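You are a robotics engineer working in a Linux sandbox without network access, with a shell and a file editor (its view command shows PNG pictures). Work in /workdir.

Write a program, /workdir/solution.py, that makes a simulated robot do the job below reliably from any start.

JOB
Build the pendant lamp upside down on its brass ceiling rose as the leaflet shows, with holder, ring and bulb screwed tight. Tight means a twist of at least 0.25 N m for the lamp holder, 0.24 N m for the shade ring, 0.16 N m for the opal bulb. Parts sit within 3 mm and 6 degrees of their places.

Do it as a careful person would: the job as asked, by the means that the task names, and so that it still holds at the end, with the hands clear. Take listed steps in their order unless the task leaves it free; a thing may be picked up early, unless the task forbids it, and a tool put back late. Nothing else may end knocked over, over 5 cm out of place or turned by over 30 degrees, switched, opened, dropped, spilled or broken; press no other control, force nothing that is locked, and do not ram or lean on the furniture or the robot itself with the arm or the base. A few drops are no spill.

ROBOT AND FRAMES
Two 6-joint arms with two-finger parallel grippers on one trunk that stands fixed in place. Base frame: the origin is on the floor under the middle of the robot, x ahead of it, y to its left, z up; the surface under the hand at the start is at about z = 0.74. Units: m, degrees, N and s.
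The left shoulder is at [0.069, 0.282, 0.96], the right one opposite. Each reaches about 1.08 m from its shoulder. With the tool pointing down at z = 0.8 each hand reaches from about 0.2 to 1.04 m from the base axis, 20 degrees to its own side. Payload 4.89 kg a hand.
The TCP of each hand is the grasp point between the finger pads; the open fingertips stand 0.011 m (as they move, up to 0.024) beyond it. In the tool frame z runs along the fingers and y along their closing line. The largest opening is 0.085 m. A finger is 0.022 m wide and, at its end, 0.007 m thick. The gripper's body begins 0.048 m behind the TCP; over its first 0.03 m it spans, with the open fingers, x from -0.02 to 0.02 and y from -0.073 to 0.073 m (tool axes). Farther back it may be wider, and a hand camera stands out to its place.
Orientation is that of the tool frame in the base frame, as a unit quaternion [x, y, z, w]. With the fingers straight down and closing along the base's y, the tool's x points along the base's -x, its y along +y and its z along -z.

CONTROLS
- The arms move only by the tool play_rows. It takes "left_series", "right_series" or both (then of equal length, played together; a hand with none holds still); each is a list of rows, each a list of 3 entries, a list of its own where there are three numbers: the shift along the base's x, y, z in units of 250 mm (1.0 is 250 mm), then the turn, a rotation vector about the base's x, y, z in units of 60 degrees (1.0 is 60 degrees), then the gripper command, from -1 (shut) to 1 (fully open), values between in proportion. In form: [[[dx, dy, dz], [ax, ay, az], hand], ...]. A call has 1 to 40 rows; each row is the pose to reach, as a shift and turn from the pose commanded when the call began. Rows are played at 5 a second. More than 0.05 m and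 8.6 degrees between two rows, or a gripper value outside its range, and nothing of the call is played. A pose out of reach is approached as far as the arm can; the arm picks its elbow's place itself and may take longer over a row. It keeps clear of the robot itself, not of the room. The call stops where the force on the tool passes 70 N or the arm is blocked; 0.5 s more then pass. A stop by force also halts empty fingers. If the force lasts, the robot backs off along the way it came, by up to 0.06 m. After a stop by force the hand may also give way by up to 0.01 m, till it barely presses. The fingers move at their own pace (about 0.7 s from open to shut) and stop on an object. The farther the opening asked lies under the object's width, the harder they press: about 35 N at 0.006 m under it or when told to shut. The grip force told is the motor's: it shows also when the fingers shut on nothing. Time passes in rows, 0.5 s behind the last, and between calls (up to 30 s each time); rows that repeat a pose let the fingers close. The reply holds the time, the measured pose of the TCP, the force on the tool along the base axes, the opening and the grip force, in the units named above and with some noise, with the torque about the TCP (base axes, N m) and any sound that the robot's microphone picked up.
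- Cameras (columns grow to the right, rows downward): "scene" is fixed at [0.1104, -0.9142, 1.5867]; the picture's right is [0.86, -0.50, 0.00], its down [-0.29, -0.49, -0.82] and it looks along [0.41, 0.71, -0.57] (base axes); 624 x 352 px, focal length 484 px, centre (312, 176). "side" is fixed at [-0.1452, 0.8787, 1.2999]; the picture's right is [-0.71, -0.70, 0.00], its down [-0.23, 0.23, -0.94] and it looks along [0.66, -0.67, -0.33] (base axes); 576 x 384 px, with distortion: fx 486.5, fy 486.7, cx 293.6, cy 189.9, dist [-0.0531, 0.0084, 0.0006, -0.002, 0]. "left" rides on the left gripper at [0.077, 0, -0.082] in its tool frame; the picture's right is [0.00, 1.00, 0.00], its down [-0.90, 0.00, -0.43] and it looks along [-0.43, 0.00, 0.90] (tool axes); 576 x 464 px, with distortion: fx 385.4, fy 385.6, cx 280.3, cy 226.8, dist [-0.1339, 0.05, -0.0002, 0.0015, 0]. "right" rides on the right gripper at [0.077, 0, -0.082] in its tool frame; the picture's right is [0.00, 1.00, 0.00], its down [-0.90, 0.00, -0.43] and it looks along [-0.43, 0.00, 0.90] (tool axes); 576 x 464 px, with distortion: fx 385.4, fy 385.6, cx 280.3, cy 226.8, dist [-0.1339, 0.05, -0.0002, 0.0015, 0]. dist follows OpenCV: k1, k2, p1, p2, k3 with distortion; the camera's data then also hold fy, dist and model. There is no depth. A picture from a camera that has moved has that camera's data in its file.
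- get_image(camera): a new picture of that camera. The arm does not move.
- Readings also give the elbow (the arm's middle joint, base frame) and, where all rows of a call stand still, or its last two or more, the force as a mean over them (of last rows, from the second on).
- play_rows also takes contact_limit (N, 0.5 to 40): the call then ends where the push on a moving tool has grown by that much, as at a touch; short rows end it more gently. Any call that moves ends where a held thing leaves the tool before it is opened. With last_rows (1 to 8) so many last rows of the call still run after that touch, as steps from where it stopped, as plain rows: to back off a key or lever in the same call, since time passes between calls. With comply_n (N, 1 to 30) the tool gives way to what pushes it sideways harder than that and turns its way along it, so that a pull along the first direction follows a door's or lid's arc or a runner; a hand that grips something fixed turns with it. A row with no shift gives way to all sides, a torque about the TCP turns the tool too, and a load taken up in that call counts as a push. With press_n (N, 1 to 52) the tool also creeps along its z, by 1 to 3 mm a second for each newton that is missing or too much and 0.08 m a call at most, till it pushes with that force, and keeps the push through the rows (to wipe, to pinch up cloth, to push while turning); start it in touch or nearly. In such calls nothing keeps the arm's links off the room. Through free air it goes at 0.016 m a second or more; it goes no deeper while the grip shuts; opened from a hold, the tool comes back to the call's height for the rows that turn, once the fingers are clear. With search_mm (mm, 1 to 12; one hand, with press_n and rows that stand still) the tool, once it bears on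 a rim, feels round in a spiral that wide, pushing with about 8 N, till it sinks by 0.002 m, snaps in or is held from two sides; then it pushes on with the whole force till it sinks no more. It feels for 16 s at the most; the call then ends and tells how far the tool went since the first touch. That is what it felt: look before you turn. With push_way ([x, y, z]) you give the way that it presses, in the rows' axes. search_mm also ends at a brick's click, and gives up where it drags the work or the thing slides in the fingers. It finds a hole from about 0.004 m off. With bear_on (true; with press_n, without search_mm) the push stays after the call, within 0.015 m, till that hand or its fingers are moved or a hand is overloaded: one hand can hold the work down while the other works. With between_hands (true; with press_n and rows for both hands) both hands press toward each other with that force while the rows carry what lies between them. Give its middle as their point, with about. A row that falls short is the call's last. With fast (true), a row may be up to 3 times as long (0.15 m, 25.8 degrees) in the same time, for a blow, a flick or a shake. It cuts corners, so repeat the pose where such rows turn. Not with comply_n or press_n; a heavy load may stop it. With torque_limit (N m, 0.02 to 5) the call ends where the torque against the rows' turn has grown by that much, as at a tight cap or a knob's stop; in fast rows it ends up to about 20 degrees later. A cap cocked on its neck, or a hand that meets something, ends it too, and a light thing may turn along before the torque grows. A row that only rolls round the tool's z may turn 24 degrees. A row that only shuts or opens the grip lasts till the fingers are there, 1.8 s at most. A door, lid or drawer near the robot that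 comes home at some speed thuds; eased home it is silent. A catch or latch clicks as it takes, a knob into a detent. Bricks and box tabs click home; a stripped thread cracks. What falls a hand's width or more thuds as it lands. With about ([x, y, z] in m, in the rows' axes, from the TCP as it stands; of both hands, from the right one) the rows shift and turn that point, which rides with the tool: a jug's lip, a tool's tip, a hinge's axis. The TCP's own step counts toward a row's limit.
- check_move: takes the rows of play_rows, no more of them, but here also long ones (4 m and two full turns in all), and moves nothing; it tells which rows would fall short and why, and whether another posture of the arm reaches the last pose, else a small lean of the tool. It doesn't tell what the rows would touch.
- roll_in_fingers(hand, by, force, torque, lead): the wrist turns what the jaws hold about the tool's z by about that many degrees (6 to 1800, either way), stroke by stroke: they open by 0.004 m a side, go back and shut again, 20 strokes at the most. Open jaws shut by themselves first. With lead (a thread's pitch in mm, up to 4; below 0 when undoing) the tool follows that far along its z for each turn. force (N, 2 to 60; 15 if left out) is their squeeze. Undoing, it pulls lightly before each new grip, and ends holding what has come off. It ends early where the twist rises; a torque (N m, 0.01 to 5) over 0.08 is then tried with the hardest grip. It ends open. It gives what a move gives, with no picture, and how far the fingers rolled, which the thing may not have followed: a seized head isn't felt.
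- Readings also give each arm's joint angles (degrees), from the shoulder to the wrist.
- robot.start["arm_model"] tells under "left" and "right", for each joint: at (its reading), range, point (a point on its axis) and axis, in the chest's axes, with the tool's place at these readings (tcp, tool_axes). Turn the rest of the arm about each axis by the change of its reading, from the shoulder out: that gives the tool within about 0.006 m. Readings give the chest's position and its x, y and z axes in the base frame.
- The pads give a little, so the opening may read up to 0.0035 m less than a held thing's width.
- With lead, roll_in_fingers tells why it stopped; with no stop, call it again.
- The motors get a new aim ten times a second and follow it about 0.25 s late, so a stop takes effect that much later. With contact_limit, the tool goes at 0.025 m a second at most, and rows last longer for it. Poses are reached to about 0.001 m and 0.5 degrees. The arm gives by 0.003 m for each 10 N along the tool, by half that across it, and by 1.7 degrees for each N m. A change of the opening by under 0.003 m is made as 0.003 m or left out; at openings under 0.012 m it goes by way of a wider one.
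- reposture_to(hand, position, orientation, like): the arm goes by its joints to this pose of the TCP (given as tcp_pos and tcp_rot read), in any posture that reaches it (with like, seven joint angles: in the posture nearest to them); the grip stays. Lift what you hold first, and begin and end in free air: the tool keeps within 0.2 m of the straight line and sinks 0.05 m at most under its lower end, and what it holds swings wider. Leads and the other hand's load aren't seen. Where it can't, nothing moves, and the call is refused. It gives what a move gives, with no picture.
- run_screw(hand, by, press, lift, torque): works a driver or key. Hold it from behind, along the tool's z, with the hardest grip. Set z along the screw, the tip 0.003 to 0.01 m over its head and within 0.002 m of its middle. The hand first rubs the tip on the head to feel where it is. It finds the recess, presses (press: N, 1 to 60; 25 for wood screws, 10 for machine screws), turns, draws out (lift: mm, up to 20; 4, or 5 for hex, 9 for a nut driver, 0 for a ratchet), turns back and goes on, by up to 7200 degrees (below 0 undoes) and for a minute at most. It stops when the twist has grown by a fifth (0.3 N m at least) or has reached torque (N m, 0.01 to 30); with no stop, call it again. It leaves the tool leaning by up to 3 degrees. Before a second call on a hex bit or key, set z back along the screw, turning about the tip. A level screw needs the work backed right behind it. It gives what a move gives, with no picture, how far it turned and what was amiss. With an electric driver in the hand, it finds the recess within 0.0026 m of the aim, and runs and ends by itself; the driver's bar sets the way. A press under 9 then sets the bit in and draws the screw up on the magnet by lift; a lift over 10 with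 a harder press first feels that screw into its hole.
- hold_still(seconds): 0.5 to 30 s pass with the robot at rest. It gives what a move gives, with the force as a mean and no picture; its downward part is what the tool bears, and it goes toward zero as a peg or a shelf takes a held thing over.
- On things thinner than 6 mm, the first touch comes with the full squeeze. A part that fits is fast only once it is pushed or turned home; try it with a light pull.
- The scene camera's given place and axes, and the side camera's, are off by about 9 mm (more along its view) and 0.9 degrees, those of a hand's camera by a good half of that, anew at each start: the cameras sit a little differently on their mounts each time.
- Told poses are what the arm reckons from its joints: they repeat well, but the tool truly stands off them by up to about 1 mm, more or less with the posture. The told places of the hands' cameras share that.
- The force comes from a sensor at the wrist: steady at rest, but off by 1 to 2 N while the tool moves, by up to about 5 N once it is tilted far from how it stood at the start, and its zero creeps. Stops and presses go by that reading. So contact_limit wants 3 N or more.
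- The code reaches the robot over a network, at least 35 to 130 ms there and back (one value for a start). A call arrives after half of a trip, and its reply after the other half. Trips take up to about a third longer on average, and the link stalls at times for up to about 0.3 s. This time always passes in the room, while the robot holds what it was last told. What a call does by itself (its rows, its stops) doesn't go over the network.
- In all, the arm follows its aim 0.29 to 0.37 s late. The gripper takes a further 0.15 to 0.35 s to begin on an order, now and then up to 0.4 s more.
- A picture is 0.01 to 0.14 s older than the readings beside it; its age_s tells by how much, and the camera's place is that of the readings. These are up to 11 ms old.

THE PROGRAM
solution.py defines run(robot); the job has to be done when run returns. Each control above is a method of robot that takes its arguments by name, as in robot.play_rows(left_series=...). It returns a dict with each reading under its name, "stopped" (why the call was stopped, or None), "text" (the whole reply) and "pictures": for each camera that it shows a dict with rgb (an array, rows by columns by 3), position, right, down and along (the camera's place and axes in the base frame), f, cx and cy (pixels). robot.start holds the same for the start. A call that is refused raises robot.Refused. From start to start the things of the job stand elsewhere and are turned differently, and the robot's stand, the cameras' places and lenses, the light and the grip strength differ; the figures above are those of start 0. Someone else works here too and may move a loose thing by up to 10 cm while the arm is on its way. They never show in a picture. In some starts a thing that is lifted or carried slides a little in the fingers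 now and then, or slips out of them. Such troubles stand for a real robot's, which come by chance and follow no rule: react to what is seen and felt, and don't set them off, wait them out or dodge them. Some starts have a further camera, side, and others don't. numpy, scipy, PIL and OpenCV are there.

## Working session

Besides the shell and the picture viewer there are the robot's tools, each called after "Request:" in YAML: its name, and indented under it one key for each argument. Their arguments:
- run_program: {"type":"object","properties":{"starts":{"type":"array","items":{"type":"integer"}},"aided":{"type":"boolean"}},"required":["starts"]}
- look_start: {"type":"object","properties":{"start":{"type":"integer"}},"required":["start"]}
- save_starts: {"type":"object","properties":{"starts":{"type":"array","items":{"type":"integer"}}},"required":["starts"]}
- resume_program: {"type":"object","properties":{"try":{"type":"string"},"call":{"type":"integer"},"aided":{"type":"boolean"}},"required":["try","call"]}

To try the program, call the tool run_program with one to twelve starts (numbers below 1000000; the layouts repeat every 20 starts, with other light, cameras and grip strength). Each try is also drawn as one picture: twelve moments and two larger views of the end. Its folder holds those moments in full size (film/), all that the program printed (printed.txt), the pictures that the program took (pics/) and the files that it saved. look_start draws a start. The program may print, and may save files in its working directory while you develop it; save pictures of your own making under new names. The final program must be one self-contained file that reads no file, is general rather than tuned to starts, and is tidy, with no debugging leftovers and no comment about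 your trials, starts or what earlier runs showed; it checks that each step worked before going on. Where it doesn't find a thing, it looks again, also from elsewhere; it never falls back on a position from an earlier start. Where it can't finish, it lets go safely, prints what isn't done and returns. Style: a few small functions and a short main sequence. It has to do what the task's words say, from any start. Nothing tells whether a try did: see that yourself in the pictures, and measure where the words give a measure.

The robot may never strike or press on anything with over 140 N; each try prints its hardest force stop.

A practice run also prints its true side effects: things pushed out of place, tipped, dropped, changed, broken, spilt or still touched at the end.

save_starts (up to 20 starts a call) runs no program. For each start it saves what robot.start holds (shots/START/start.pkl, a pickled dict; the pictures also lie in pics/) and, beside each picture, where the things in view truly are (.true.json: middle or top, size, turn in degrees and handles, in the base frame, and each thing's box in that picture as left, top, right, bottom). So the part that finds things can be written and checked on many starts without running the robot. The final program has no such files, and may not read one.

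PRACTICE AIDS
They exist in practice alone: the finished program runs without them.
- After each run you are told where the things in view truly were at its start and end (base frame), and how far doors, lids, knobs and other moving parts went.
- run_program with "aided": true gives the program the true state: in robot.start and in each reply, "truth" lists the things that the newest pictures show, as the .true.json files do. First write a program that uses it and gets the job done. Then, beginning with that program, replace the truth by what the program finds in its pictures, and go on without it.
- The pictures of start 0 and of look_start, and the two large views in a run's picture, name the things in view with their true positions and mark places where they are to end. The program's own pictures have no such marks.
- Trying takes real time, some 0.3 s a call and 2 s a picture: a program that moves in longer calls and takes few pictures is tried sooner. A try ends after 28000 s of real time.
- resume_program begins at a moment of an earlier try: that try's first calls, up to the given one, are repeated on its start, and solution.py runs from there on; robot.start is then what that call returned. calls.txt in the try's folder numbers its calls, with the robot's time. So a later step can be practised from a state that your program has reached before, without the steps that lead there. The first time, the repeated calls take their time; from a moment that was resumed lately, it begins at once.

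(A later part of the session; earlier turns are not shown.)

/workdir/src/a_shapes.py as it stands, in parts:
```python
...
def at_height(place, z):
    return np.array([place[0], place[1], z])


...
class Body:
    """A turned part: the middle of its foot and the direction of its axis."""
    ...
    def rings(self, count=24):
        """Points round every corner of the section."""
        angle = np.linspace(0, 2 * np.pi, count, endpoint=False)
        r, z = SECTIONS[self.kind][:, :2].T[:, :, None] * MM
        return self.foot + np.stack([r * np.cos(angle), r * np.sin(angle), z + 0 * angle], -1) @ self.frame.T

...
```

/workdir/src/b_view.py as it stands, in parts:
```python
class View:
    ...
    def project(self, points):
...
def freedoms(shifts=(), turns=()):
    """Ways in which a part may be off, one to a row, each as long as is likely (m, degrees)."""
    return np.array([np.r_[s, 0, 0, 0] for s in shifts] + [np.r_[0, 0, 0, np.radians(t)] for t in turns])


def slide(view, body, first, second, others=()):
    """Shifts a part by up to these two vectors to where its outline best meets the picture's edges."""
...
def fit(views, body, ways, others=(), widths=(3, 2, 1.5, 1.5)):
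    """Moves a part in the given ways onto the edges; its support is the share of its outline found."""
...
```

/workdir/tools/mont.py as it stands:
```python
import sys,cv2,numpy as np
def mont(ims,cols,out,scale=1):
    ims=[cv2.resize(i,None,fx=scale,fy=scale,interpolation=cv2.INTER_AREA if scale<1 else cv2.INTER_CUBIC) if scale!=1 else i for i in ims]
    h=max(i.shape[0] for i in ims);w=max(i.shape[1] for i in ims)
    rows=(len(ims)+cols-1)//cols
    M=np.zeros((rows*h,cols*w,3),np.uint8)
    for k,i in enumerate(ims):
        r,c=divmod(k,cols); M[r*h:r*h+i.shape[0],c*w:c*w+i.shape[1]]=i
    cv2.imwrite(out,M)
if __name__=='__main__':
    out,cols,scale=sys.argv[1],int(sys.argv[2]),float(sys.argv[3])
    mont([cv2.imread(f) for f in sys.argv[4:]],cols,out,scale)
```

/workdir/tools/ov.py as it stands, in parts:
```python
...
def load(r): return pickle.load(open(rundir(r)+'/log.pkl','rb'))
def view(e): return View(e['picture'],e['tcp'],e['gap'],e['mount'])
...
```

Request:
run_program:
  starts: [30,31,32,33,34,35,36,37,38,39]
  aided: true

```text
start 30: the program ran to its end; ended at 80 s after 50 calls; force stops 0; side effects: none; picture: runs/014_start30/film.png
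truly, at the start (base frame, m): brass ceiling rose middle [0.686, 0.088, 0.789], turned 104.0 degrees; brass collar middle [0.506, -0.005, 0.748], turned 53.0 degrees; walnut sleeve middle [0.552, 0.063, 0.757], turned -143.0 degrees; knurled spacer middle [0.611, 0.202, 0.747], turned -107.0 degrees; brass gallery middle [0.656, 0.308, 0.75], turned -65.0 degrees; shade gasket middle [0.761, 0.401, 0.757], turned -91.0 degrees; shade gasket middle [0.758, 0.309, 0.757], turned -91.0 degrees; green glass shade middle [0.746, -0.083, 0.764], turned -86.0 degrees; lamp holder middle [0.522, 0.363, 0.768], turned -7.0 degrees; shade ring middle [0.546, 0.275, 0.747], turned 107.0 degrees; opal bulb middle [0.593, -0.065, 0.76], turned -155.0 degrees; bulb holder middle [0.565, -0.16, 0.752], turned -90.0 degrees; gasket holder middle [0.76, 0.355, 0.747], turned -91.0 degrees
truly, at the end (base frame, m): brass ceiling rose middle [0.686, 0.088, 0.789], turned 104.0 degrees; brass collar middle [0.506, -0.005, 0.748], turned 53.0 degrees; walnut sleeve middle [0.552, 0.063, 0.757], turned -143.0 degrees; knurled spacer middle [0.611, 0.202, 0.747], turned -107.0 degrees; brass gallery middle [0.656, 0.308, 0.75], turned -65.0 degrees; shade gasket middle [0.761, 0.401, 0.757], turned -91.0 degrees; shade gasket middle [0.758, 0.309, 0.757], turned -91.0 degrees; green glass shade middle [0.746, -0.083, 0.764], turned -86.0 degrees; lamp holder middle [0.522, 0.363, 0.768], turned -7.0 degrees; shade ring middle [0.546, 0.275, 0.747], turned 107.0 degrees; opal bulb middle [0.593, -0.065, 0.76], turned -155.0 degrees; bulb holder middle [0.565, -0.16, 0.752], turned -90.0 degrees; gasket holder middle [0.76, 0.355, 0.747], turned -91.0 degrees
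{'name': 'pendant leaflet', 'centre': [0.975, 0.119, 0.873], 'size': [0.42, 0.193, 0.265], 'yaw': -83.0, 'tilt': 0, 'foot_top_z': [0.74, 1.005]}

start 31: the program ran to its end; ended at 81 s after 50 calls; force stops 0; side effects: none; picture: runs/014_start31/film.png
truly, at the start (base frame, m): brass ceiling rose middle [0.709, -0.004, 0.789], turned 0.0 degrees; brass collar middle [0.911, 0.048, 0.748], turned 126.0 degrees; walnut sleeve middle [0.974, 0.143, 0.757], turned 148.0 degrees; knurled spacer middle [0.728, 0.257, 0.747], turned 78.0 degrees; brass gallery middle [0.593, 0.062, 0.75], turned -72.0 degrees; shade gasket middle [0.853, 0.231, 0.757], turned -90.0 degrees; shade gasket middle [0.854, 0.139, 0.757], turned -90.0 degrees; green glass shade middle [0.858, -0.379, 0.764], turned 10.0 degrees; lamp holder middle [0.629, 0.244, 0.768], turned 101.0 degrees; shade ring middle [0.87, -0.047, 0.747], turned -94.0 degrees; opal bulb middle [0.735, -0.114, 0.761], turned 175.0 degrees; bulb holder middle [0.665, -0.31, 0.752], turned -90.0 degrees; gasket holder middle [0.854, 0.185, 0.747], turned -90.0 degrees
truly, at the end (base frame, m): brass ceiling rose middle [0.709, -0.004, 0.789], turned 0.0 degrees; brass collar middle [0.911, 0.048, 0.748], turned 126.0 degrees; walnut sleeve middle [0.974, 0.143, 0.757], turned 148.0 degrees; knurled spacer middle [0.728, 0.257, 0.747], turned 78.0 degrees; brass gallery middle [0.593, 0.062, 0.75], turned -72.0 degrees; shade gasket middle [0.853, 0.231, 0.757], turned -90.0 degrees; shade gasket middle [0.854, 0.139, 0.757], turned -90.0 degrees; green glass shade middle [0.858, -0.379, 0.764], turned 10.0 degrees; lamp holder middle [0.629, 0.244, 0.768], turned 101.0 degrees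; shade ring middle [0.87, -0.047, 0.747], turned -94.0 degrees; opal bulb middle [0.735, -0.114, 0.761], turned 175.0 degrees; bulb holder middle [0.665, -0.31, 0.752], turned -90.0 degrees
{'name': 'pendant leaflet', 'centre': [1.115, -0.044, 0.873], 'size': [0.42, 0.193, 0.265], 'yaw': -90.0, 'tilt': 0, 'foot_top_z': [0.74, 1.005]}

start 32: the program ran to its end; ended at 79 s after 50 calls; force stops 0; side effects: none; picture: runs/014_start32/film.png
truly, at the start (base frame, m): brass ceiling rose middle [0.812, -0.08, 0.789], turned -115.0 degrees; brass collar middle [0.551, 0.163, 0.748], turned -62.0 degrees; walnut sleeve middle [0.634, 0.024, 0.757], turned -57.0 degrees; knurled spacer middle [0.579, 0.224, 0.747], turned 92.0 degrees; brass gallery middle [0.642, -0.1, 0.75], turned 143.0 degrees; shade gasket middle [0.83, 0.207, 0.757], turned -112.0 degrees; shade gasket middle [0.796, 0.122, 0.757], turned -112.0 degrees; green glass shade middle [0.845, -0.362, 0.764], turned 62.0 degrees; lamp holder middle [0.547, -0.084, 0.768], turned 87.0 degrees; shade ring middle [0.662, 0.108, 0.747], turned 128.0 degrees; opal bulb middle [0.566, -0.215, 0.76], turned -93.0 degrees; bulb holder middle [0.615, -0.31, 0.752], turned -90.0 degrees
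truly, at the end (base frame, m): brass ceiling rose middle [0.812, -0.08, 0.789], turned -115.0 degrees; brass collar middle [0.551, 0.163, 0.748], turned -62.0 degrees; walnut sleeve middle [0.634, 0.024, 0.757], turned -57.0 degrees; knurled spacer middle [0.579, 0.224, 0.747], turned 92.0 degrees; brass gallery middle [0.642, -0.1, 0.75], turned 143.0 degrees; shade gasket middle [0.83, 0.207, 0.757], turned -112.0 degrees; shade gasket middle [0.796, 0.122, 0.757], turned -112.0 degrees; green glass shade middle [0.845, -0.362, 0.764], turned 62.0 degrees; lamp holder middle [0.547, -0.084, 0.768], turned 87.0 degrees; shade ring middle [0.662, 0.108, 0.747], turned 128.0 degrees; opal bulb middle [0.566, -0.215, 0.76], turned -93.0 degrees; bulb holder middle [0.615, -0.31, 0.752], turned -90.0 degrees
{'name': 'pendant leaflet', 'centre': [1.088, -0.056, 0.873], 'size': [0.42, 0.193, 0.265], 'yaw': -86.0, 'tilt': 0, 'foot_top_z': [0.74, 1.005]}

start 33: the program ran to its end; ended at 84 s after 50 calls; force stops 0; side effects: none; picture: runs/014_start33/film.png
truly, at the start (base frame, m): brass ceiling rose middle [0.748, -0.024, 0.789], turned 123.0 degrees; brass collar middle [0.757, 0.093, 0.748], turned 95.0 degrees; walnut sleeve middle [0.611, 0.251, 0.757], turned -146.0 degrees; knurled spacer middle [0.641, 0.114, 0.747], turned 176.0 degrees; brass gallery middle [0.715, 0.35, 0.75], turned -87.0 degrees; shade gasket middle [0.914, 0.222, 0.757], turned -82.0 degrees; shade gasket middle [0.926, 0.131, 0.757], turned -82.0 degrees; green glass shade middle [0.85, -0.302, 0.764], turned -10.0 degrees; lamp holder middle [0.723, 0.255, 0.768], turned -80.0 degrees; shade ring middle [0.618, -0.09, 0.747], turned 1.0 degrees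; opal bulb middle [0.628, -0.188, 0.761], turned -136.0 degrees; bulb holder middle [0.665, -0.31, 0.752], turned -90.0 degrees
truly, at the end (base frame, m): brass ceiling rose middle [0.748, -0.024, 0.789], turned 123.0 degrees; brass collar middle [0.757, 0.093, 0.748], turned 95.0 degrees; walnut sleeve middle [0.611, 0.251, 0.757], turned -146.0 degrees; knurled spacer middle [0.641, 0.114, 0.747], turned 176.0 degrees; brass gallery middle [0.715, 0.35, 0.75], turned -87.0 degrees; shade gasket middle [0.914, 0.222, 0.757], turned -82.0 degrees; shade gasket middle [0.926, 0.131, 0.757], turned -82.0 degrees; green glass shade middle [0.85, -0.302, 0.764], turned -10.0 degrees; lamp holder middle [0.723, 0.255, 0.768], turned -80.0 degrees; shade ring middle [0.618, -0.09, 0.747], turned 1.0 degrees; opal bulb middle [0.628, -0.188, 0.761], turned -136.0 degrees; bulb holder middle [0.665, -0.31, 0.752], turned -90.0 degrees
{'name': 'pendant leaflet', 'centre': [1.11, -0.112, 0.873], 'size': [0.42, 0.193, 0.265], 'yaw': -92.0, 'tilt': 0, 'foot_top_z': [0.74, 1.005]}

start 34: the program ran to its end; ended at 83 s after 50 calls; force stops 0; side effects: none; picture: runs/014_start34/film.png
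truly, at the start (base frame, m): brass ceiling rose middle [0.8, -0.007, 0.789], turned 2.0 degrees; brass collar middle [0.598, 0.125, 0.748], turned 112.0 degrees; walnut sleeve middle [0.605, -0.174, 0.757], turned -152.0 degrees; knurled spacer middle [0.65, 0.23, 0.747], turned -61.0 degrees; brass gallery middle [0.581, 0.23, 0.75], turned 108.0 degrees; shade gasket middle [0.835, 0.205, 0.757], turned -110.0 degrees; shade gasket middle [0.805, 0.118, 0.757], turned -110.0 degrees; green glass shade middle [0.826, -0.268, 0.764], turned 92.0 degrees; lamp holder middle [0.691, 0.082, 0.768], turned -117.0 degrees; shade ring middle [0.684, -0.152, 0.747], turned 108.0 degrees; opal bulb middle [0.684, -0.034, 0.761], turned 72.0 degrees; bulb holder middle [0.615, -0.31, 0.752], turned -90.0 degrees; gasket holder middle [0.82, 0.162, 0.747], turned -110.0 degrees
truly, at the end (base frame, m): brass ceiling rose middle [0.8, -0.007, 0.789], turned 2.0 degrees; brass collar middle [0.598, 0.125, 0.748], turned 112.0 degrees; walnut sleeve middle [0.605, -0.174, 0.757], turned -152.0 degrees; knurled spacer middle [0.65, 0.23, 0.747], turned -61.0 degrees; brass gallery middle [0.581, 0.23, 0.75], turned 108.0 degrees; shade gasket middle [0.835, 0.205, 0.757], turned -110.0 degrees; shade gasket middle [0.805, 0.118, 0.757], turned -110.0 degrees; green glass shade middle [0.826, -0.268, 0.764], turned 92.0 degrees; lamp holder middle [0.691, 0.082, 0.768], turned -117.0 degrees; shade ring middle [0.684, -0.152, 0.747], turned 108.0 degrees; opal bulb middle [0.684, -0.034, 0.761], turned 72.0 degrees; bulb holder middle [0.615, -0.31, 0.752], turned -90.0 degrees
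{'name': 'pendant leaflet', 'centre': [1.085, 0.028, 0.873], 'size': [0.42, 0.193, 0.265], 'yaw': -90.0, 'tilt': 0, 'foot_top_z': [0.74, 1.005]}

start 35: the program ran to its end; ended at 77 s after 50 calls; force stops 0; side effects: none; picture: runs/014_start35/film.png
truly, at the start (base frame, m): brass ceiling rose middle [0.736, -0.03, 0.789], turned 107.0 degrees; brass collar middle [0.853, 0.086, 0.748], turned 46.0 degrees; walnut sleeve middle [0.603, 0.333, 0.757], turned 94.0 degrees; knurled spacer middle [0.588, 0.064, 0.747], turned -135.0 degrees; brass gallery middle [0.632, 0.264, 0.75], turned 165.0 degrees; shade gasket middle [0.839, 0.263, 0.757], turned -115.0 degrees; shade gasket middle [0.8, 0.179, 0.757], turned -115.0 degrees; green glass shade middle [0.793, -0.249, 0.764], turned -7.0 degrees; lamp holder middle [0.549, 0.169, 0.768], turned 5.0 degrees; shade ring middle [0.865, -0.082, 0.747], turned 17.0 degrees; opal bulb middle [0.624, -0.165, 0.761], turned -46.0 degrees; bulb holder middle [0.615, -0.26, 0.752], turned -90.0 degrees
truly, at the end (base frame, m): brass ceiling rose middle [0.736, -0.03, 0.789], turned 107.0 degrees; brass collar middle [0.853, 0.086, 0.748], turned 46.0 degrees; walnut sleeve middle [0.603, 0.333, 0.757], turned 94.0 degrees; knurled spacer middle [0.588, 0.064, 0.747], turned -135.0 degrees; brass gallery middle [0.632, 0.264, 0.75], turned 165.0 degrees; shade gasket middle [0.839, 0.263, 0.757], turned -115.0 degrees; shade gasket middle [0.8, 0.179, 0.757], turned -115.0 degrees; green glass shade middle [0.793, -0.249, 0.764], turned -7.0 degrees; lamp holder middle [0.549, 0.169, 0.768], turned 5.0 degrees; shade ring middle [0.865, -0.082, 0.747], turned 17.0 degrees; opal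 bulb middle [0.624, -0.165, 0.761], turned -46.0 degrees; bulb holder middle [0.615, -0.26, 0.752], turned -90.0 degrees
{'name': 'pendant leaflet', 'centre': [1.054, 0.01, 0.873], 'size': [0.42, 0.193, 0.265], 'yaw': -89.0, 'tilt': 0, 'foot_top_z': [0.74, 1.005]}

start 36: the program ran to its end; ended at 78 s after 50 calls; force stops 0; side effects: none; picture: runs/014_start36/film.png
truly, at the start (base frame, m): brass ceiling rose middle [0.688, 0.103, 0.789], turned 97.0 degrees; brass collar middle [0.65, 0.202, 0.748], turned 174.0 degrees; walnut sleeve middle [0.595, 0.353, 0.757], turned -63.0 degrees; knurled spacer middle [0.703, 0.208, 0.747], turned 162.0 degrees; brass gallery middle [0.513, 0.364, 0.75], turned 37.0 degrees; shade gasket middle [0.809, 0.373, 0.757], turned -93.0 degrees; shade gasket middle [0.804, 0.281, 0.757], turned -93.0 degrees; green glass shade middle [0.737, -0.151, 0.764], turned -139.0 degrees; lamp holder middle [0.53, 0.214, 0.768], turned 148.0 degrees; shade ring middle [0.539, 0.05, 0.747], turned -7.0 degrees; opal bulb middle [0.571, -0.081, 0.761], turned -128.0 degrees; bulb holder middle [0.565, -0.16, 0.752], turned -90.0 degrees; gasket holder middle [0.806, 0.327, 0.747], turned -93.0 degrees
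truly, at the end (base frame, m): brass ceiling rose middle [0.688, 0.103, 0.789], turned 97.0 degrees; brass collar middle [0.65, 0.202, 0.748], turned 174.0 degrees; walnut sleeve middle [0.595, 0.353, 0.757], turned -63.0 degrees; knurled spacer middle [0.703, 0.208, 0.747], turned 162.0 degrees; brass gallery middle [0.513, 0.364, 0.75], turned 37.0 degrees; shade gasket middle [0.809, 0.373, 0.757], turned -93.0 degrees; shade gasket middle [0.804, 0.281, 0.757], turned -93.0 degrees; green glass shade middle [0.737, -0.151, 0.764], turned -139.0 degrees; lamp holder middle [0.53, 0.214, 0.768], turned 148.0 degrees; shade ring middle [0.539, 0.05, 0.747], turned -7.0 degrees; opal bulb middle [0.571, -0.081, 0.761], turned -128.0 degrees; bulb holder middle [0.565, -0.16, 0.752], turned -90.0 degrees
{'name': 'pendant leaflet', 'centre': [1.01, 0.103, 0.873], 'size': [0.42, 0.193, 0.265], 'yaw': -102.0, 'tilt': 0, 'foot_top_z': [0.74, 1.005]}

start 37: the program ran to its end; ended at 81 s after 50 calls; force stops 0; side effects: none; picture: runs/014_start37/film.png
truly, at the start (base frame, m): brass ceiling rose middle [0.694, -0.058, 0.789], turned -68.0 degrees; brass collar middle [0.68, 0.135, 0.748], turned 150.0 degrees; walnut sleeve middle [0.615, 0.089, 0.757], turned 3.0 degrees; knurled spacer middle [0.549, -0.015, 0.747], turned -49.0 degrees; brass gallery middle [0.805, 0.259, 0.75], turned 132.0 degrees; shade gasket middle [0.846, 0.139, 0.757], turned -97.0 degrees; shade gasket middle [0.834, 0.048, 0.757], turned -97.0 degrees; green glass shade middle [0.803, -0.417, 0.764], turned 93.0 degrees; lamp holder middle [0.609, 0.217, 0.768], turned 34.0 degrees; shade ring middle [0.618, -0.219, 0.747], turned -144.0 degrees;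 opal bulb middle [0.766, -0.249, 0.761], turned -155.0 degrees; bulb holder middle [0.615, -0.36, 0.752], turned -90.0 degrees
truly, at the end (base frame, m): brass ceiling rose middle [0.694, -0.058, 0.789], turned -68.0 degrees; brass collar middle [0.68, 0.135, 0.748], turned 150.0 degrees; walnut sleeve middle [0.615, 0.089, 0.757], turned 3.0 degrees; knurled spacer middle [0.549, -0.015, 0.747], turned -49.0 degrees; brass gallery middle [0.805, 0.259, 0.75], turned 132.0 degrees; shade gasket middle [0.846, 0.139, 0.757], turned -97.0 degrees; shade gasket middle [0.834, 0.048, 0.757], turned -97.0 degrees; green glass shade middle [0.803, -0.417, 0.764], turned 93.0 degrees; lamp holder middle [0.609, 0.217, 0.768], turned 34.0 degrees; shade ring middle [0.618, -0.219, 0.747], turned -144.0 degrees; opal bulb middle [0.766, -0.249, 0.761], turned -155.0 degrees; bulb holder middle [0.615, -0.36, 0.752], turned -90.0 degrees
{'name': 'pendant leaflet', 'centre': [1.03, 0.014, 0.873], 'size': [0.42, 0.193, 0.265], 'yaw': -97.0, 'tilt': 0, 'foot_top_z': [0.74, 1.005]}

start 38: the program ran to its end; ended at 82 s after 50 calls; force stops 0; side effects: none; picture: runs/014_start38/film.png
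truly, at the start (base frame, m): brass ceiling rose middle [0.844, -0.083, 0.789], turned -42.0 degrees; brass collar middle [0.677, -0.173, 0.748], turned -130.0 degrees; walnut sleeve middle [0.83, 0.133, 0.757], turned 56.0 degrees; knurled spacer middle [0.758, 0.201, 0.747], turned -138.0 degrees; brass gallery middle [0.705, -0.076, 0.75], turned 64.0 degrees; shade gasket middle [0.934, 0.158, 0.757], turned -93.0 degrees; shade gasket middle [0.929, 0.067, 0.757], turned -93.0 degrees; green glass shade middle [0.875, -0.337, 0.764], turned 11.0 degrees; lamp holder middle [0.793, 0.059, 0.768], turned 28.0 degrees; shade ring middle [0.611, -0.088, 0.747], turned 135.0 degrees; opal bulb middle [0.687, -0.518, 0.761], turned -176.0 degrees; bulb holder middle [0.665, -0.36, 0.752], turned -90.0 degrees
truly, at the end (base frame, m): brass ceiling rose middle [0.844, -0.083, 0.789], turned -42.0 degrees; brass collar middle [0.677, -0.173, 0.748], turned -130.0 degrees; walnut sleeve middle [0.83, 0.133, 0.757], turned 56.0 degrees; knurled spacer middle [0.758, 0.201, 0.747], turned -138.0 degrees; brass gallery middle [0.705, -0.076, 0.75], turned 64.0 degrees; shade gasket middle [0.934, 0.158, 0.757], turned -93.0 degrees; shade gasket middle [0.929, 0.067, 0.757], turned -93.0 degrees; green glass shade middle [0.875, -0.337, 0.764], turned 11.0 degrees; lamp holder middle [0.793, 0.059, 0.768], turned 28.0 degrees; shade ring middle [0.611, -0.088, 0.747], turned 135.0 degrees; opal bulb middle [0.687, -0.518, 0.761], turned -176.0 degrees; bulb holder middle [0.665, -0.36, 0.752], turned -90.0 degrees
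{'name': 'pendant leaflet', 'centre': [1.119, -0.031, 0.873], 'size': [0.42, 0.193, 0.265], 'yaw': -90.0, 'tilt': 0, 'foot_top_z': [0.74, 1.005]}

start 39: the program ran to its end; ended at 83 s after 50 calls; force stops 0; side effects: none; picture: runs/014_start39/film.png
truly, at the start (base frame, m): brass ceiling rose middle [0.734, -0.111, 0.789], turned -157.0 degrees; brass collar middle [0.555, 0.126, 0.748], turned 108.0 degrees; walnut sleeve middle [0.559, 0.056, 0.757], turned 97.0 degrees; knurled spacer middle [0.723, 0.28, 0.747], turned -63.0 degrees; brass gallery middle [0.644, 0.113, 0.75], turned -70.0 degrees; shade gasket middle [0.801, 0.157, 0.757], turned -104.0 degrees; shade gasket middle [0.779, 0.068, 0.757], turned -104.0 degrees; green glass shade middle [0.814, -0.308, 0.764], turned -6.0 degrees; lamp holder middle [0.521, 0.337, 0.768], turned 179.0 degrees; shade ring middle [0.544, -0.202, 0.747], turned 94.0 degrees; opal bulb middle [0.628, -0.406, 0.761], turned 117.0 degrees; bulb holder middle [0.565, -0.31, 0.752], turned -90.0 degrees
truly, at the end (base frame, m): brass ceiling rose middle [0.734, -0.111, 0.789], turned -157.0 degrees; brass collar middle [0.555, 0.126, 0.748], turned 108.0 degrees; walnut sleeve middle [0.559, 0.056, 0.757], turned 97.0 degrees; knurled spacer middle [0.723, 0.28, 0.747], turned -63.0 degrees; brass gallery middle [0.644, 0.113, 0.75], turned -70.0 degrees; shade gasket middle [0.801, 0.157, 0.757], turned -104.0 degrees; shade gasket middle [0.779, 0.068, 0.757], turned -104.0 degrees; green glass shade middle [0.814, -0.308, 0.764], turned -6.0 degrees; lamp holder middle [0.521, 0.337, 0.768], turned 179.0 degrees; shade ring middle [0.544, -0.202, 0.747], turned 94.0 degrees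; opal bulb middle [0.628, -0.406, 0.761], turned 117.0 degrees; bulb holder middle [0.565, -0.31, 0.752], turned -90.0 degrees
{'name': 'pendant leaflet', 'centre': [0.989, 0.04, 0.873], 'size': [0.42, 0.193, 0.265], 'yaw': -82.0, 'tilt': 0, 'foot_top_z': [0.74, 1.005]}
```

```bash
cd /workdir && df -h . | tail -1 && du -sh runs && cat > tools/data.py <<'E'
import glob,pickle,sys,numpy as np,cv2
from mont import mont
def log(s): return pickle.load(open(sorted(glob.glob(f'/workdir/runs/01[34]_start{s}/log.pkl'))[-1],'rb'))
NAMES={'brass ceiling rose':'rose','brass collar':'collar','walnut sleeve':'sleeve','knurled spacer':'spacer','brass gallery':'gallery','lamp holder':'holder','shade ring':'ring','shade gasket':'gasket','green glass shade':'shade','opal bulb':'bulb','bulb holder':'block'}
def img(e): return e['picture']['rgb'][::-1,::-1,::-1].copy()
E
cd tools && python3 -c "
from data import *
ims=[]
for s in range(20,40):
    for e in log(s):
        if e['tag']=='leaflet':
            i=img(e)[20:440,90:490].copy(); cv2.putText(i,str(s),(5,410),0,.7,(0,0,255),2); ims.append(i)
mont(ims,5,'../tmp/a.png')
mont([img([e for e in log(s) if e['tag']=='survey'][1 if s%2 else 5]) for s in range(20,40)],5,'../tmp/b.png',.68)
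"
```

```text
/dev/vda        252G  2.2G   80G   3% /
719M	runs
```

View /workdir/tmp/a.png

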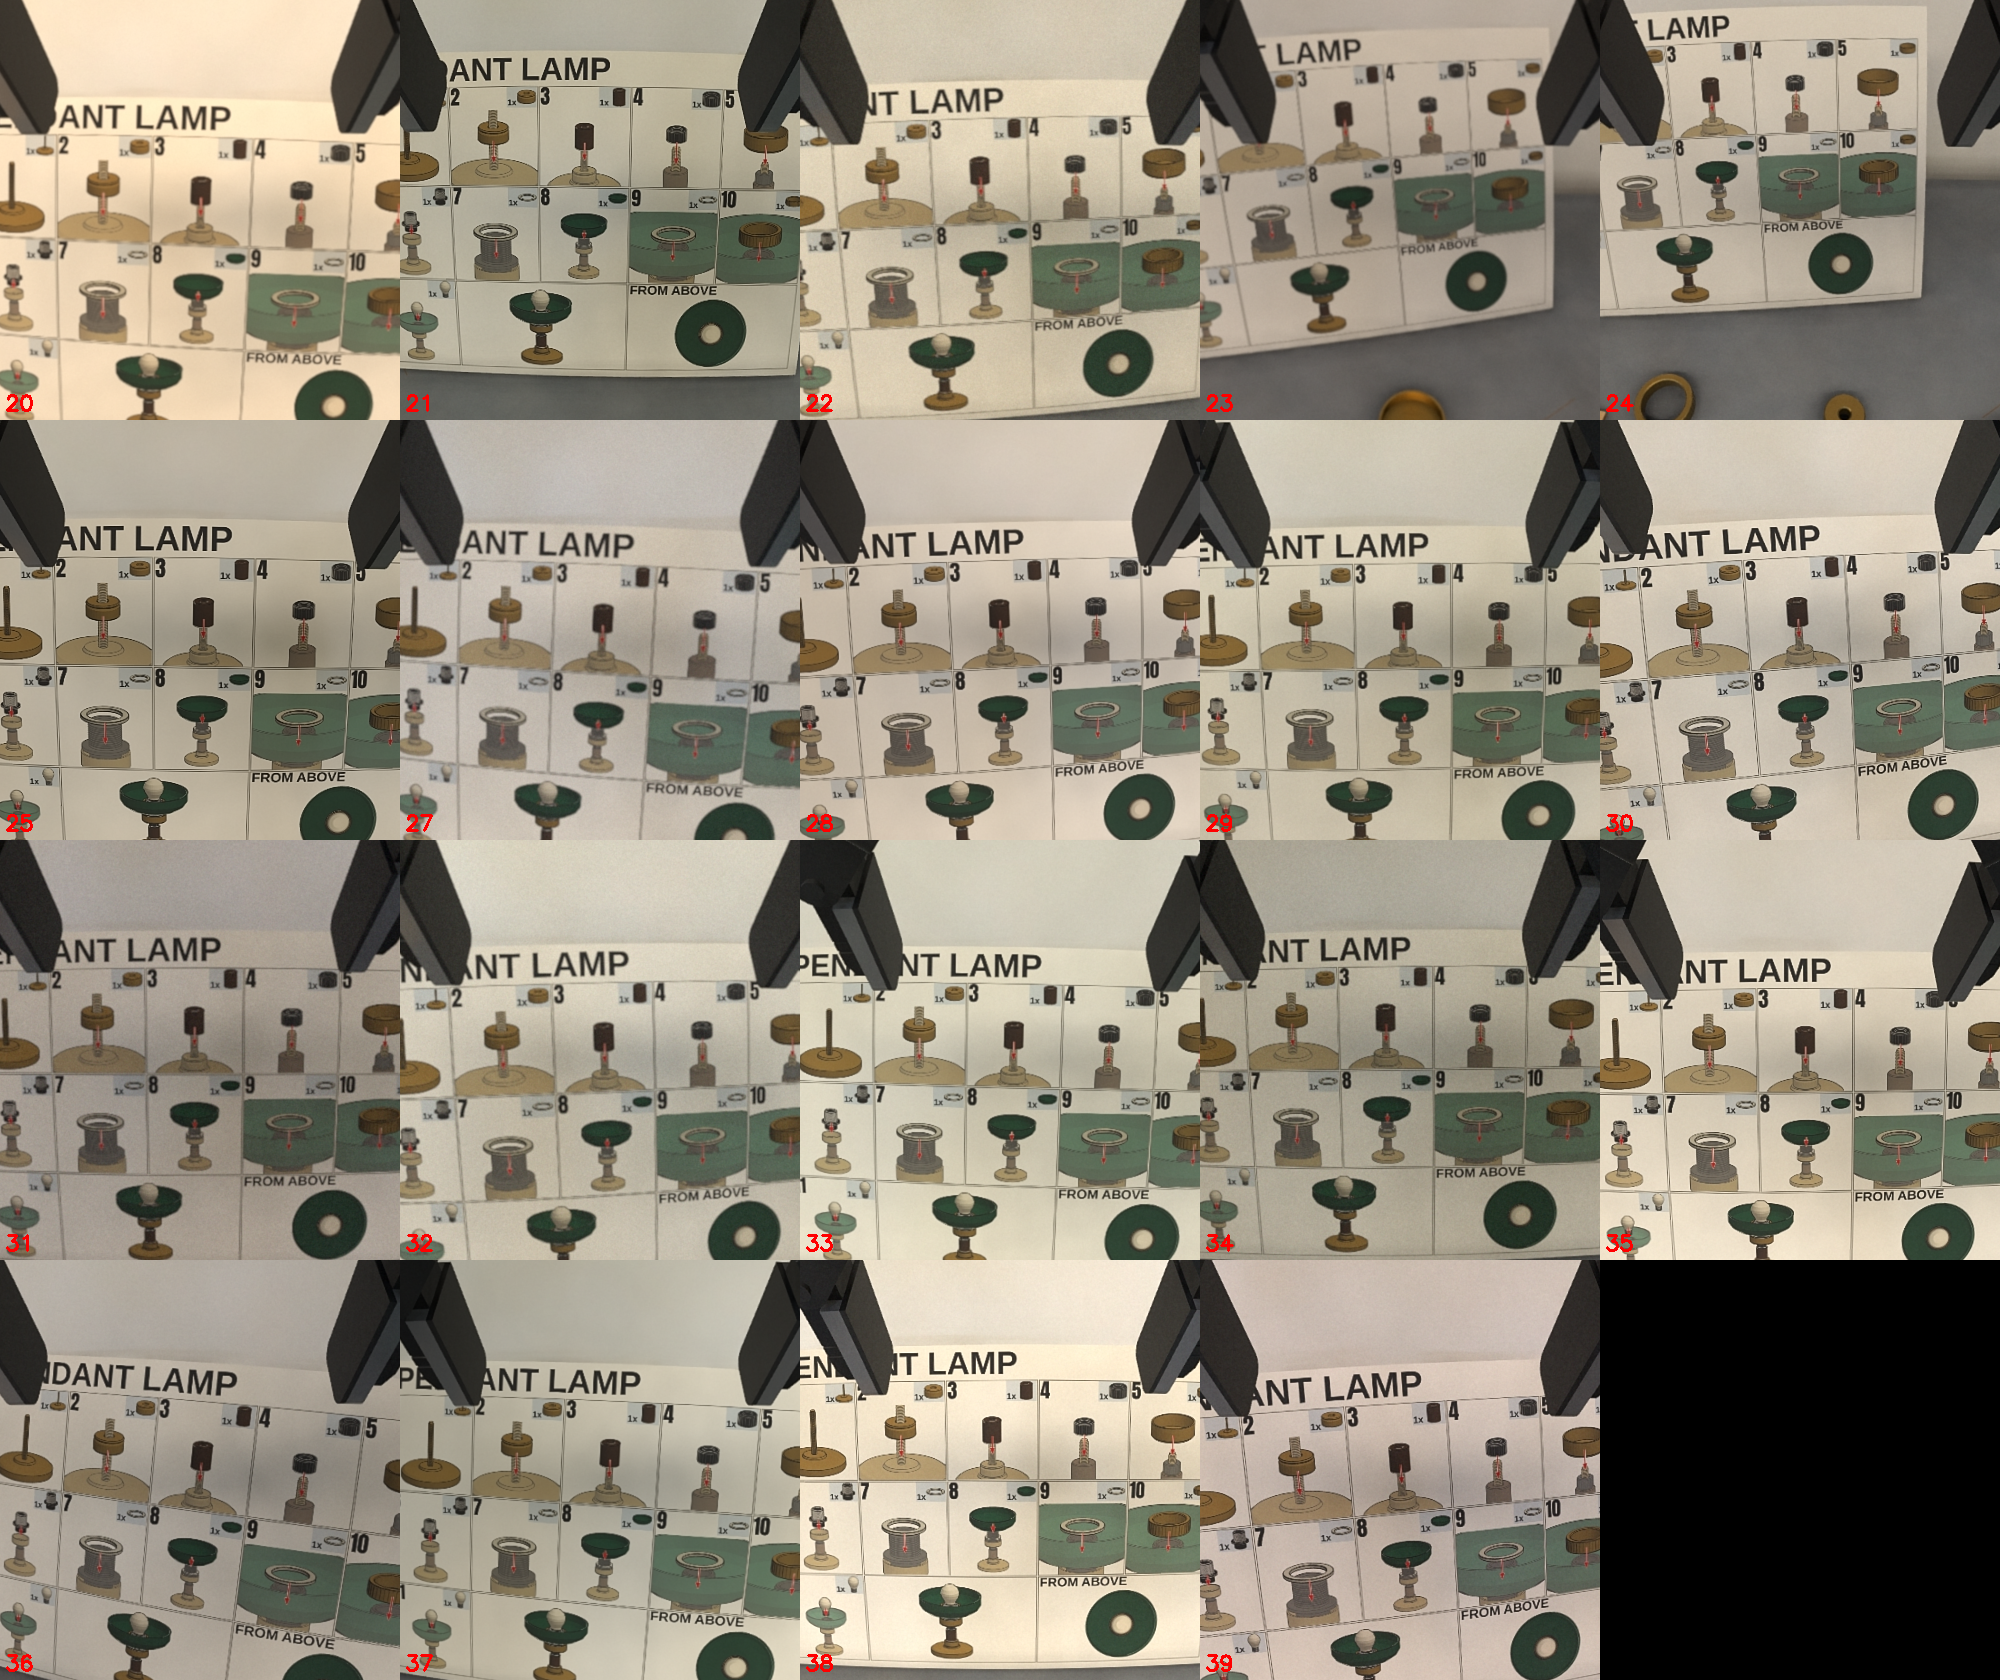

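View /workdir/tmp/b.png

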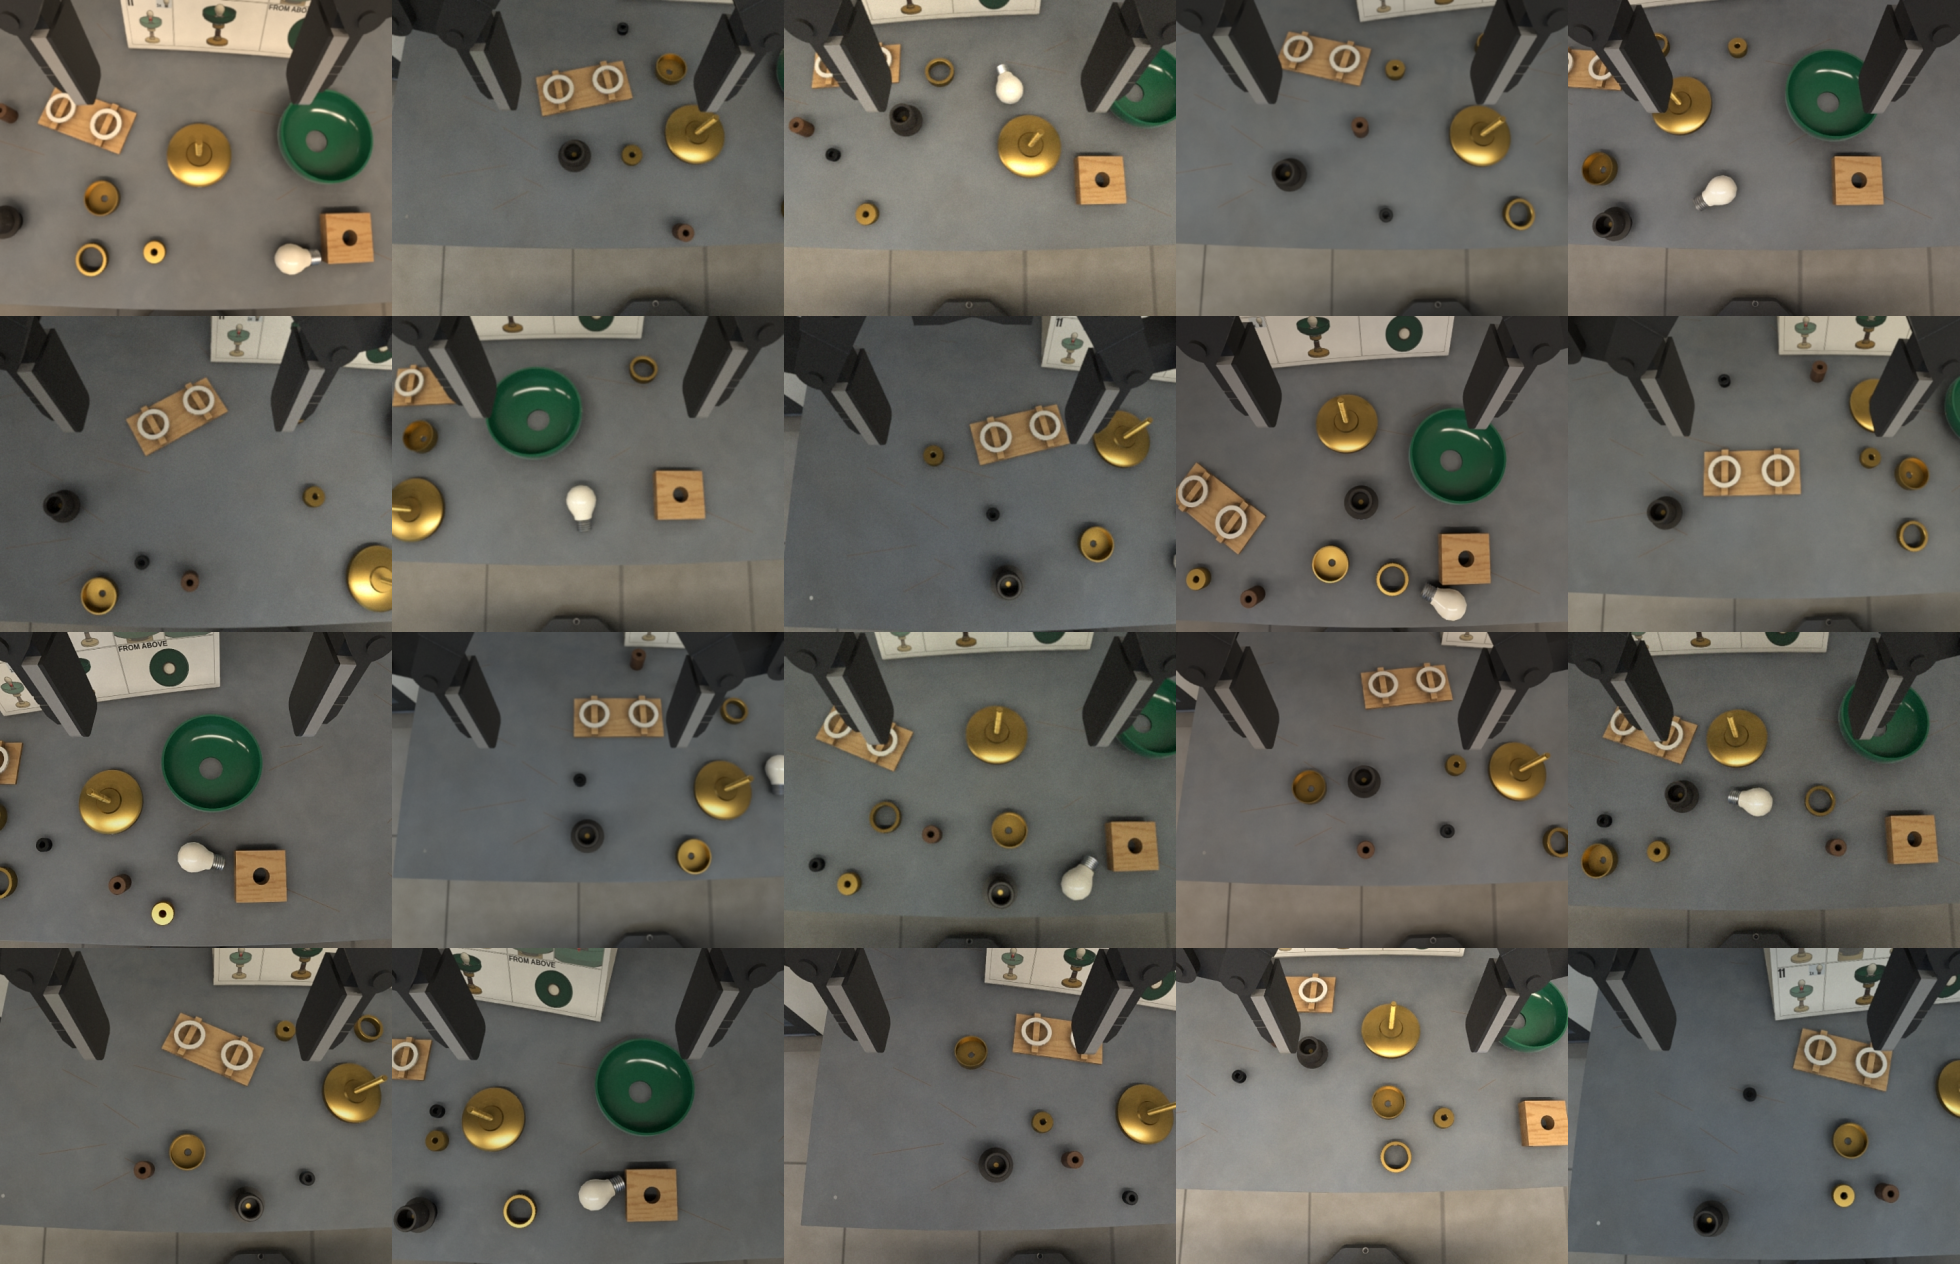

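```bash
cd /workdir/tools && cat > col.py <<'E'
from data import *
from ov import *
import matplotlib; matplotlib.use('Agg')
E
python3 -c "import matplotlib" 2>&1; cat > col.py <<'E'
from data import *
from ov import *
def sil(v,b):
    m=np.zeros(v.open.shape,np.uint8); r=v.project(b.rings()); q=np.stack([r,np.roll(r,1,0),np.roll(r,(1,1),(0,1)),np.roll(r,1,1)],2).reshape(-1,4,2)
    for p in q: cv2.fillConvexPoly(m,np.round(p).astype(np.int32),1)
    return m
S={}
for s in range(20,40):
    L=log(s); print(s,[tuple(np.median(e['picture']['rgb'][view(e).open],0).astype(int).tolist()) for e in L if e['side']=='right'][:9]) if s<25 else 0
    for e in L:
        if e['tag']=='leaflet': continue
        v=view(e); rgb=cv2.GaussianBlur(e['picture']['rgb'].astype(np.float32),(0,0),.8)+4; tab=np.median(rgb[v.open],0); c=np.log(rgb/tab)
        F=np.stack([c.mean(2),c[...,0]-c[...,1],c[...,1]-c[...,2]],-1); allm=np.zeros(v.open.shape,np.uint8)
        for t in e['truth']:
            k=NAMES.get(t['name'])
            if not k: continue
            b=Body(k,at_height(t['centre'],t['foot_top_z'][0])); allm|=sil(v,b)
            if k=='bulb': continue
            b=fit([v],slide(v,b,X*.015,Y*.015),freedoms([X*.01,Y*.01]))
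            if b.support>.6:
                m=(cv2.erode(sil(v,b),np.ones((3,3)))>0)&v.open; p=F[m]
                if len(p): S.setdefault(k,[]).append(p[np.random.randint(len(p),size=100)])
        p=F[(cv2.dilate(allm,np.ones((21,21)))==0)&v.open]; S.setdefault('rest',[]).append(p[np.random.randint(len(p),size=300)])
ims=[]
for k in S:
    p=np.vstack(S[k]); print(k,len(S[k]),*[np.percentile(p[:,i],[2,10,50,90,98]).round(2) for i in range(3)])
    for a,b,ra,rb in((1,2,(-1.2,.8),(-.4,1.6)),(0,2,(-2.5,1.5),(-.4,1.6))):
        H=np.histogram2d(p[:,b],p[:,a],100,[rb,ra])[0][::-1]; i=cv2.applyColorMap(cv2.resize((np.log1p(H)/np.log1p(H.max())*255).astype(np.uint8),(300,300),interpolation=0),cv2.COLORMAP_JET); i[::30]//=2; i[:,::30]//=2; cv2.putText(i,k,(5,15),0,.5,(255,255,255)); ims.append(i)
mont(ims,6,'../tmp/a.png')
E
time python3 col.py
```

```text
Traceback (most recent call last):
  File "<string>", line 1, in <module>
    import matplotlib
ModuleNotFoundError: No module named 'matplotlib'
20 [(117, 110, 98), (116, 109, 97), (127, 119, 107), (123, 112, 101), (120, 111, 98), (114, 105, 91), (106, 98, 79), (113, 104, 88), (116, 106, 83)]
21 [(112, 111, 101), (113, 113, 102), (113, 112, 102), (100, 96, 88), (108, 106, 97), (110, 105, 95), (95, 94, 87), (111, 111, 101), (91, 90, 84)]
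22 [(115, 110, 97), (127, 123, 110), (133, 129, 116), (109, 103, 92), (113, 104, 90), (112, 103, 91), (118, 110, 89), (116, 113, 98), (111, 103, 80)]
23 [(112, 107, 98), (109, 104, 94), (119, 114, 107), (106, 99, 93), (104, 100, 93), (99, 92, 88), (97, 92, 80), (111, 107, 97), (97, 91, 73)]
24 [(110, 106, 99), (123, 119, 112), (112, 108, 102), (103, 93, 89), (108, 104, 100), (112, 106, 103), (102, 97, 83), (120, 117, 106), (102, 97, 82)]
sleeve 106 [-2.16 -1.24 -0.74 -0.32 -0.22] [0.14 0.21 0.28 0.33 0.43] [0.08 0.15 0.23 0.3  0.4 ]
spacer 105 [-2.55 -1.96 -1.21 -0.77 -0.43] [-0.1  -0.06 -0.    0.03  0.1 ] [-0.11 -0.06  0.    0.04  0.11]
gallery 135 [-1.47 -1.09 -0.54  0.14  0.47] [0.07 0.15 0.25 0.38 0.44] [0.24 0.44 0.71 1.21 1.59]
gasket 178 [-0.03  0.27  0.55  0.65  0.71] [-0.    0.02  0.05  0.08  0.11] [0.03 0.05 0.08 0.11 0.16]
holder 115 [-2.72 -1.84 -1.08 -0.49 -0.14] [-0.04  0.01  0.06  0.11  0.2 ] [-0.06 -0.    0.06  0.13  0.33]
ring 127 [-1.29 -1.09 -0.37  0.25  0.6 ] [0.06 0.13 0.2  0.23 0.25] [0.21 0.37 0.55 0.68 0.8 ]
rest 360 [-0.64 -0.22  0.02  0.15  0.3 ] [-0.06 -0.04 -0.01  0.04  0.06] [-0.15 -0.08 -0.02  0.04  0.09]
rose 163 [-1.08 -0.56 -0.27  0.48  0.73] [-0.01  0.14  0.22  0.25  0.27] [0.28 0.49 0.66 0.72 0.8 ]
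collar 131 [-1.54 -0.89 -0.38  0.27  0.61] [0.03 0.14 0.21 0.25 0.32] [0.28 0.45 0.64 0.71 0.9 ]
shade 145 [-1.59 -1.2  -0.81 -0.53 -0.37] [-1.39 -1.09 -0.68 -0.39 -0.15] [-0.02  0.1   0.26  0.36  0.46]
block 109 [-0.98 -0.12  0.18  0.27  0.35] [0.2  0.23 0.25 0.29 0.32] [0.21 0.26 0.37 0.41 0.46]
real	1m9.926s
user	1m9.544s
sys	0m0.568s
```

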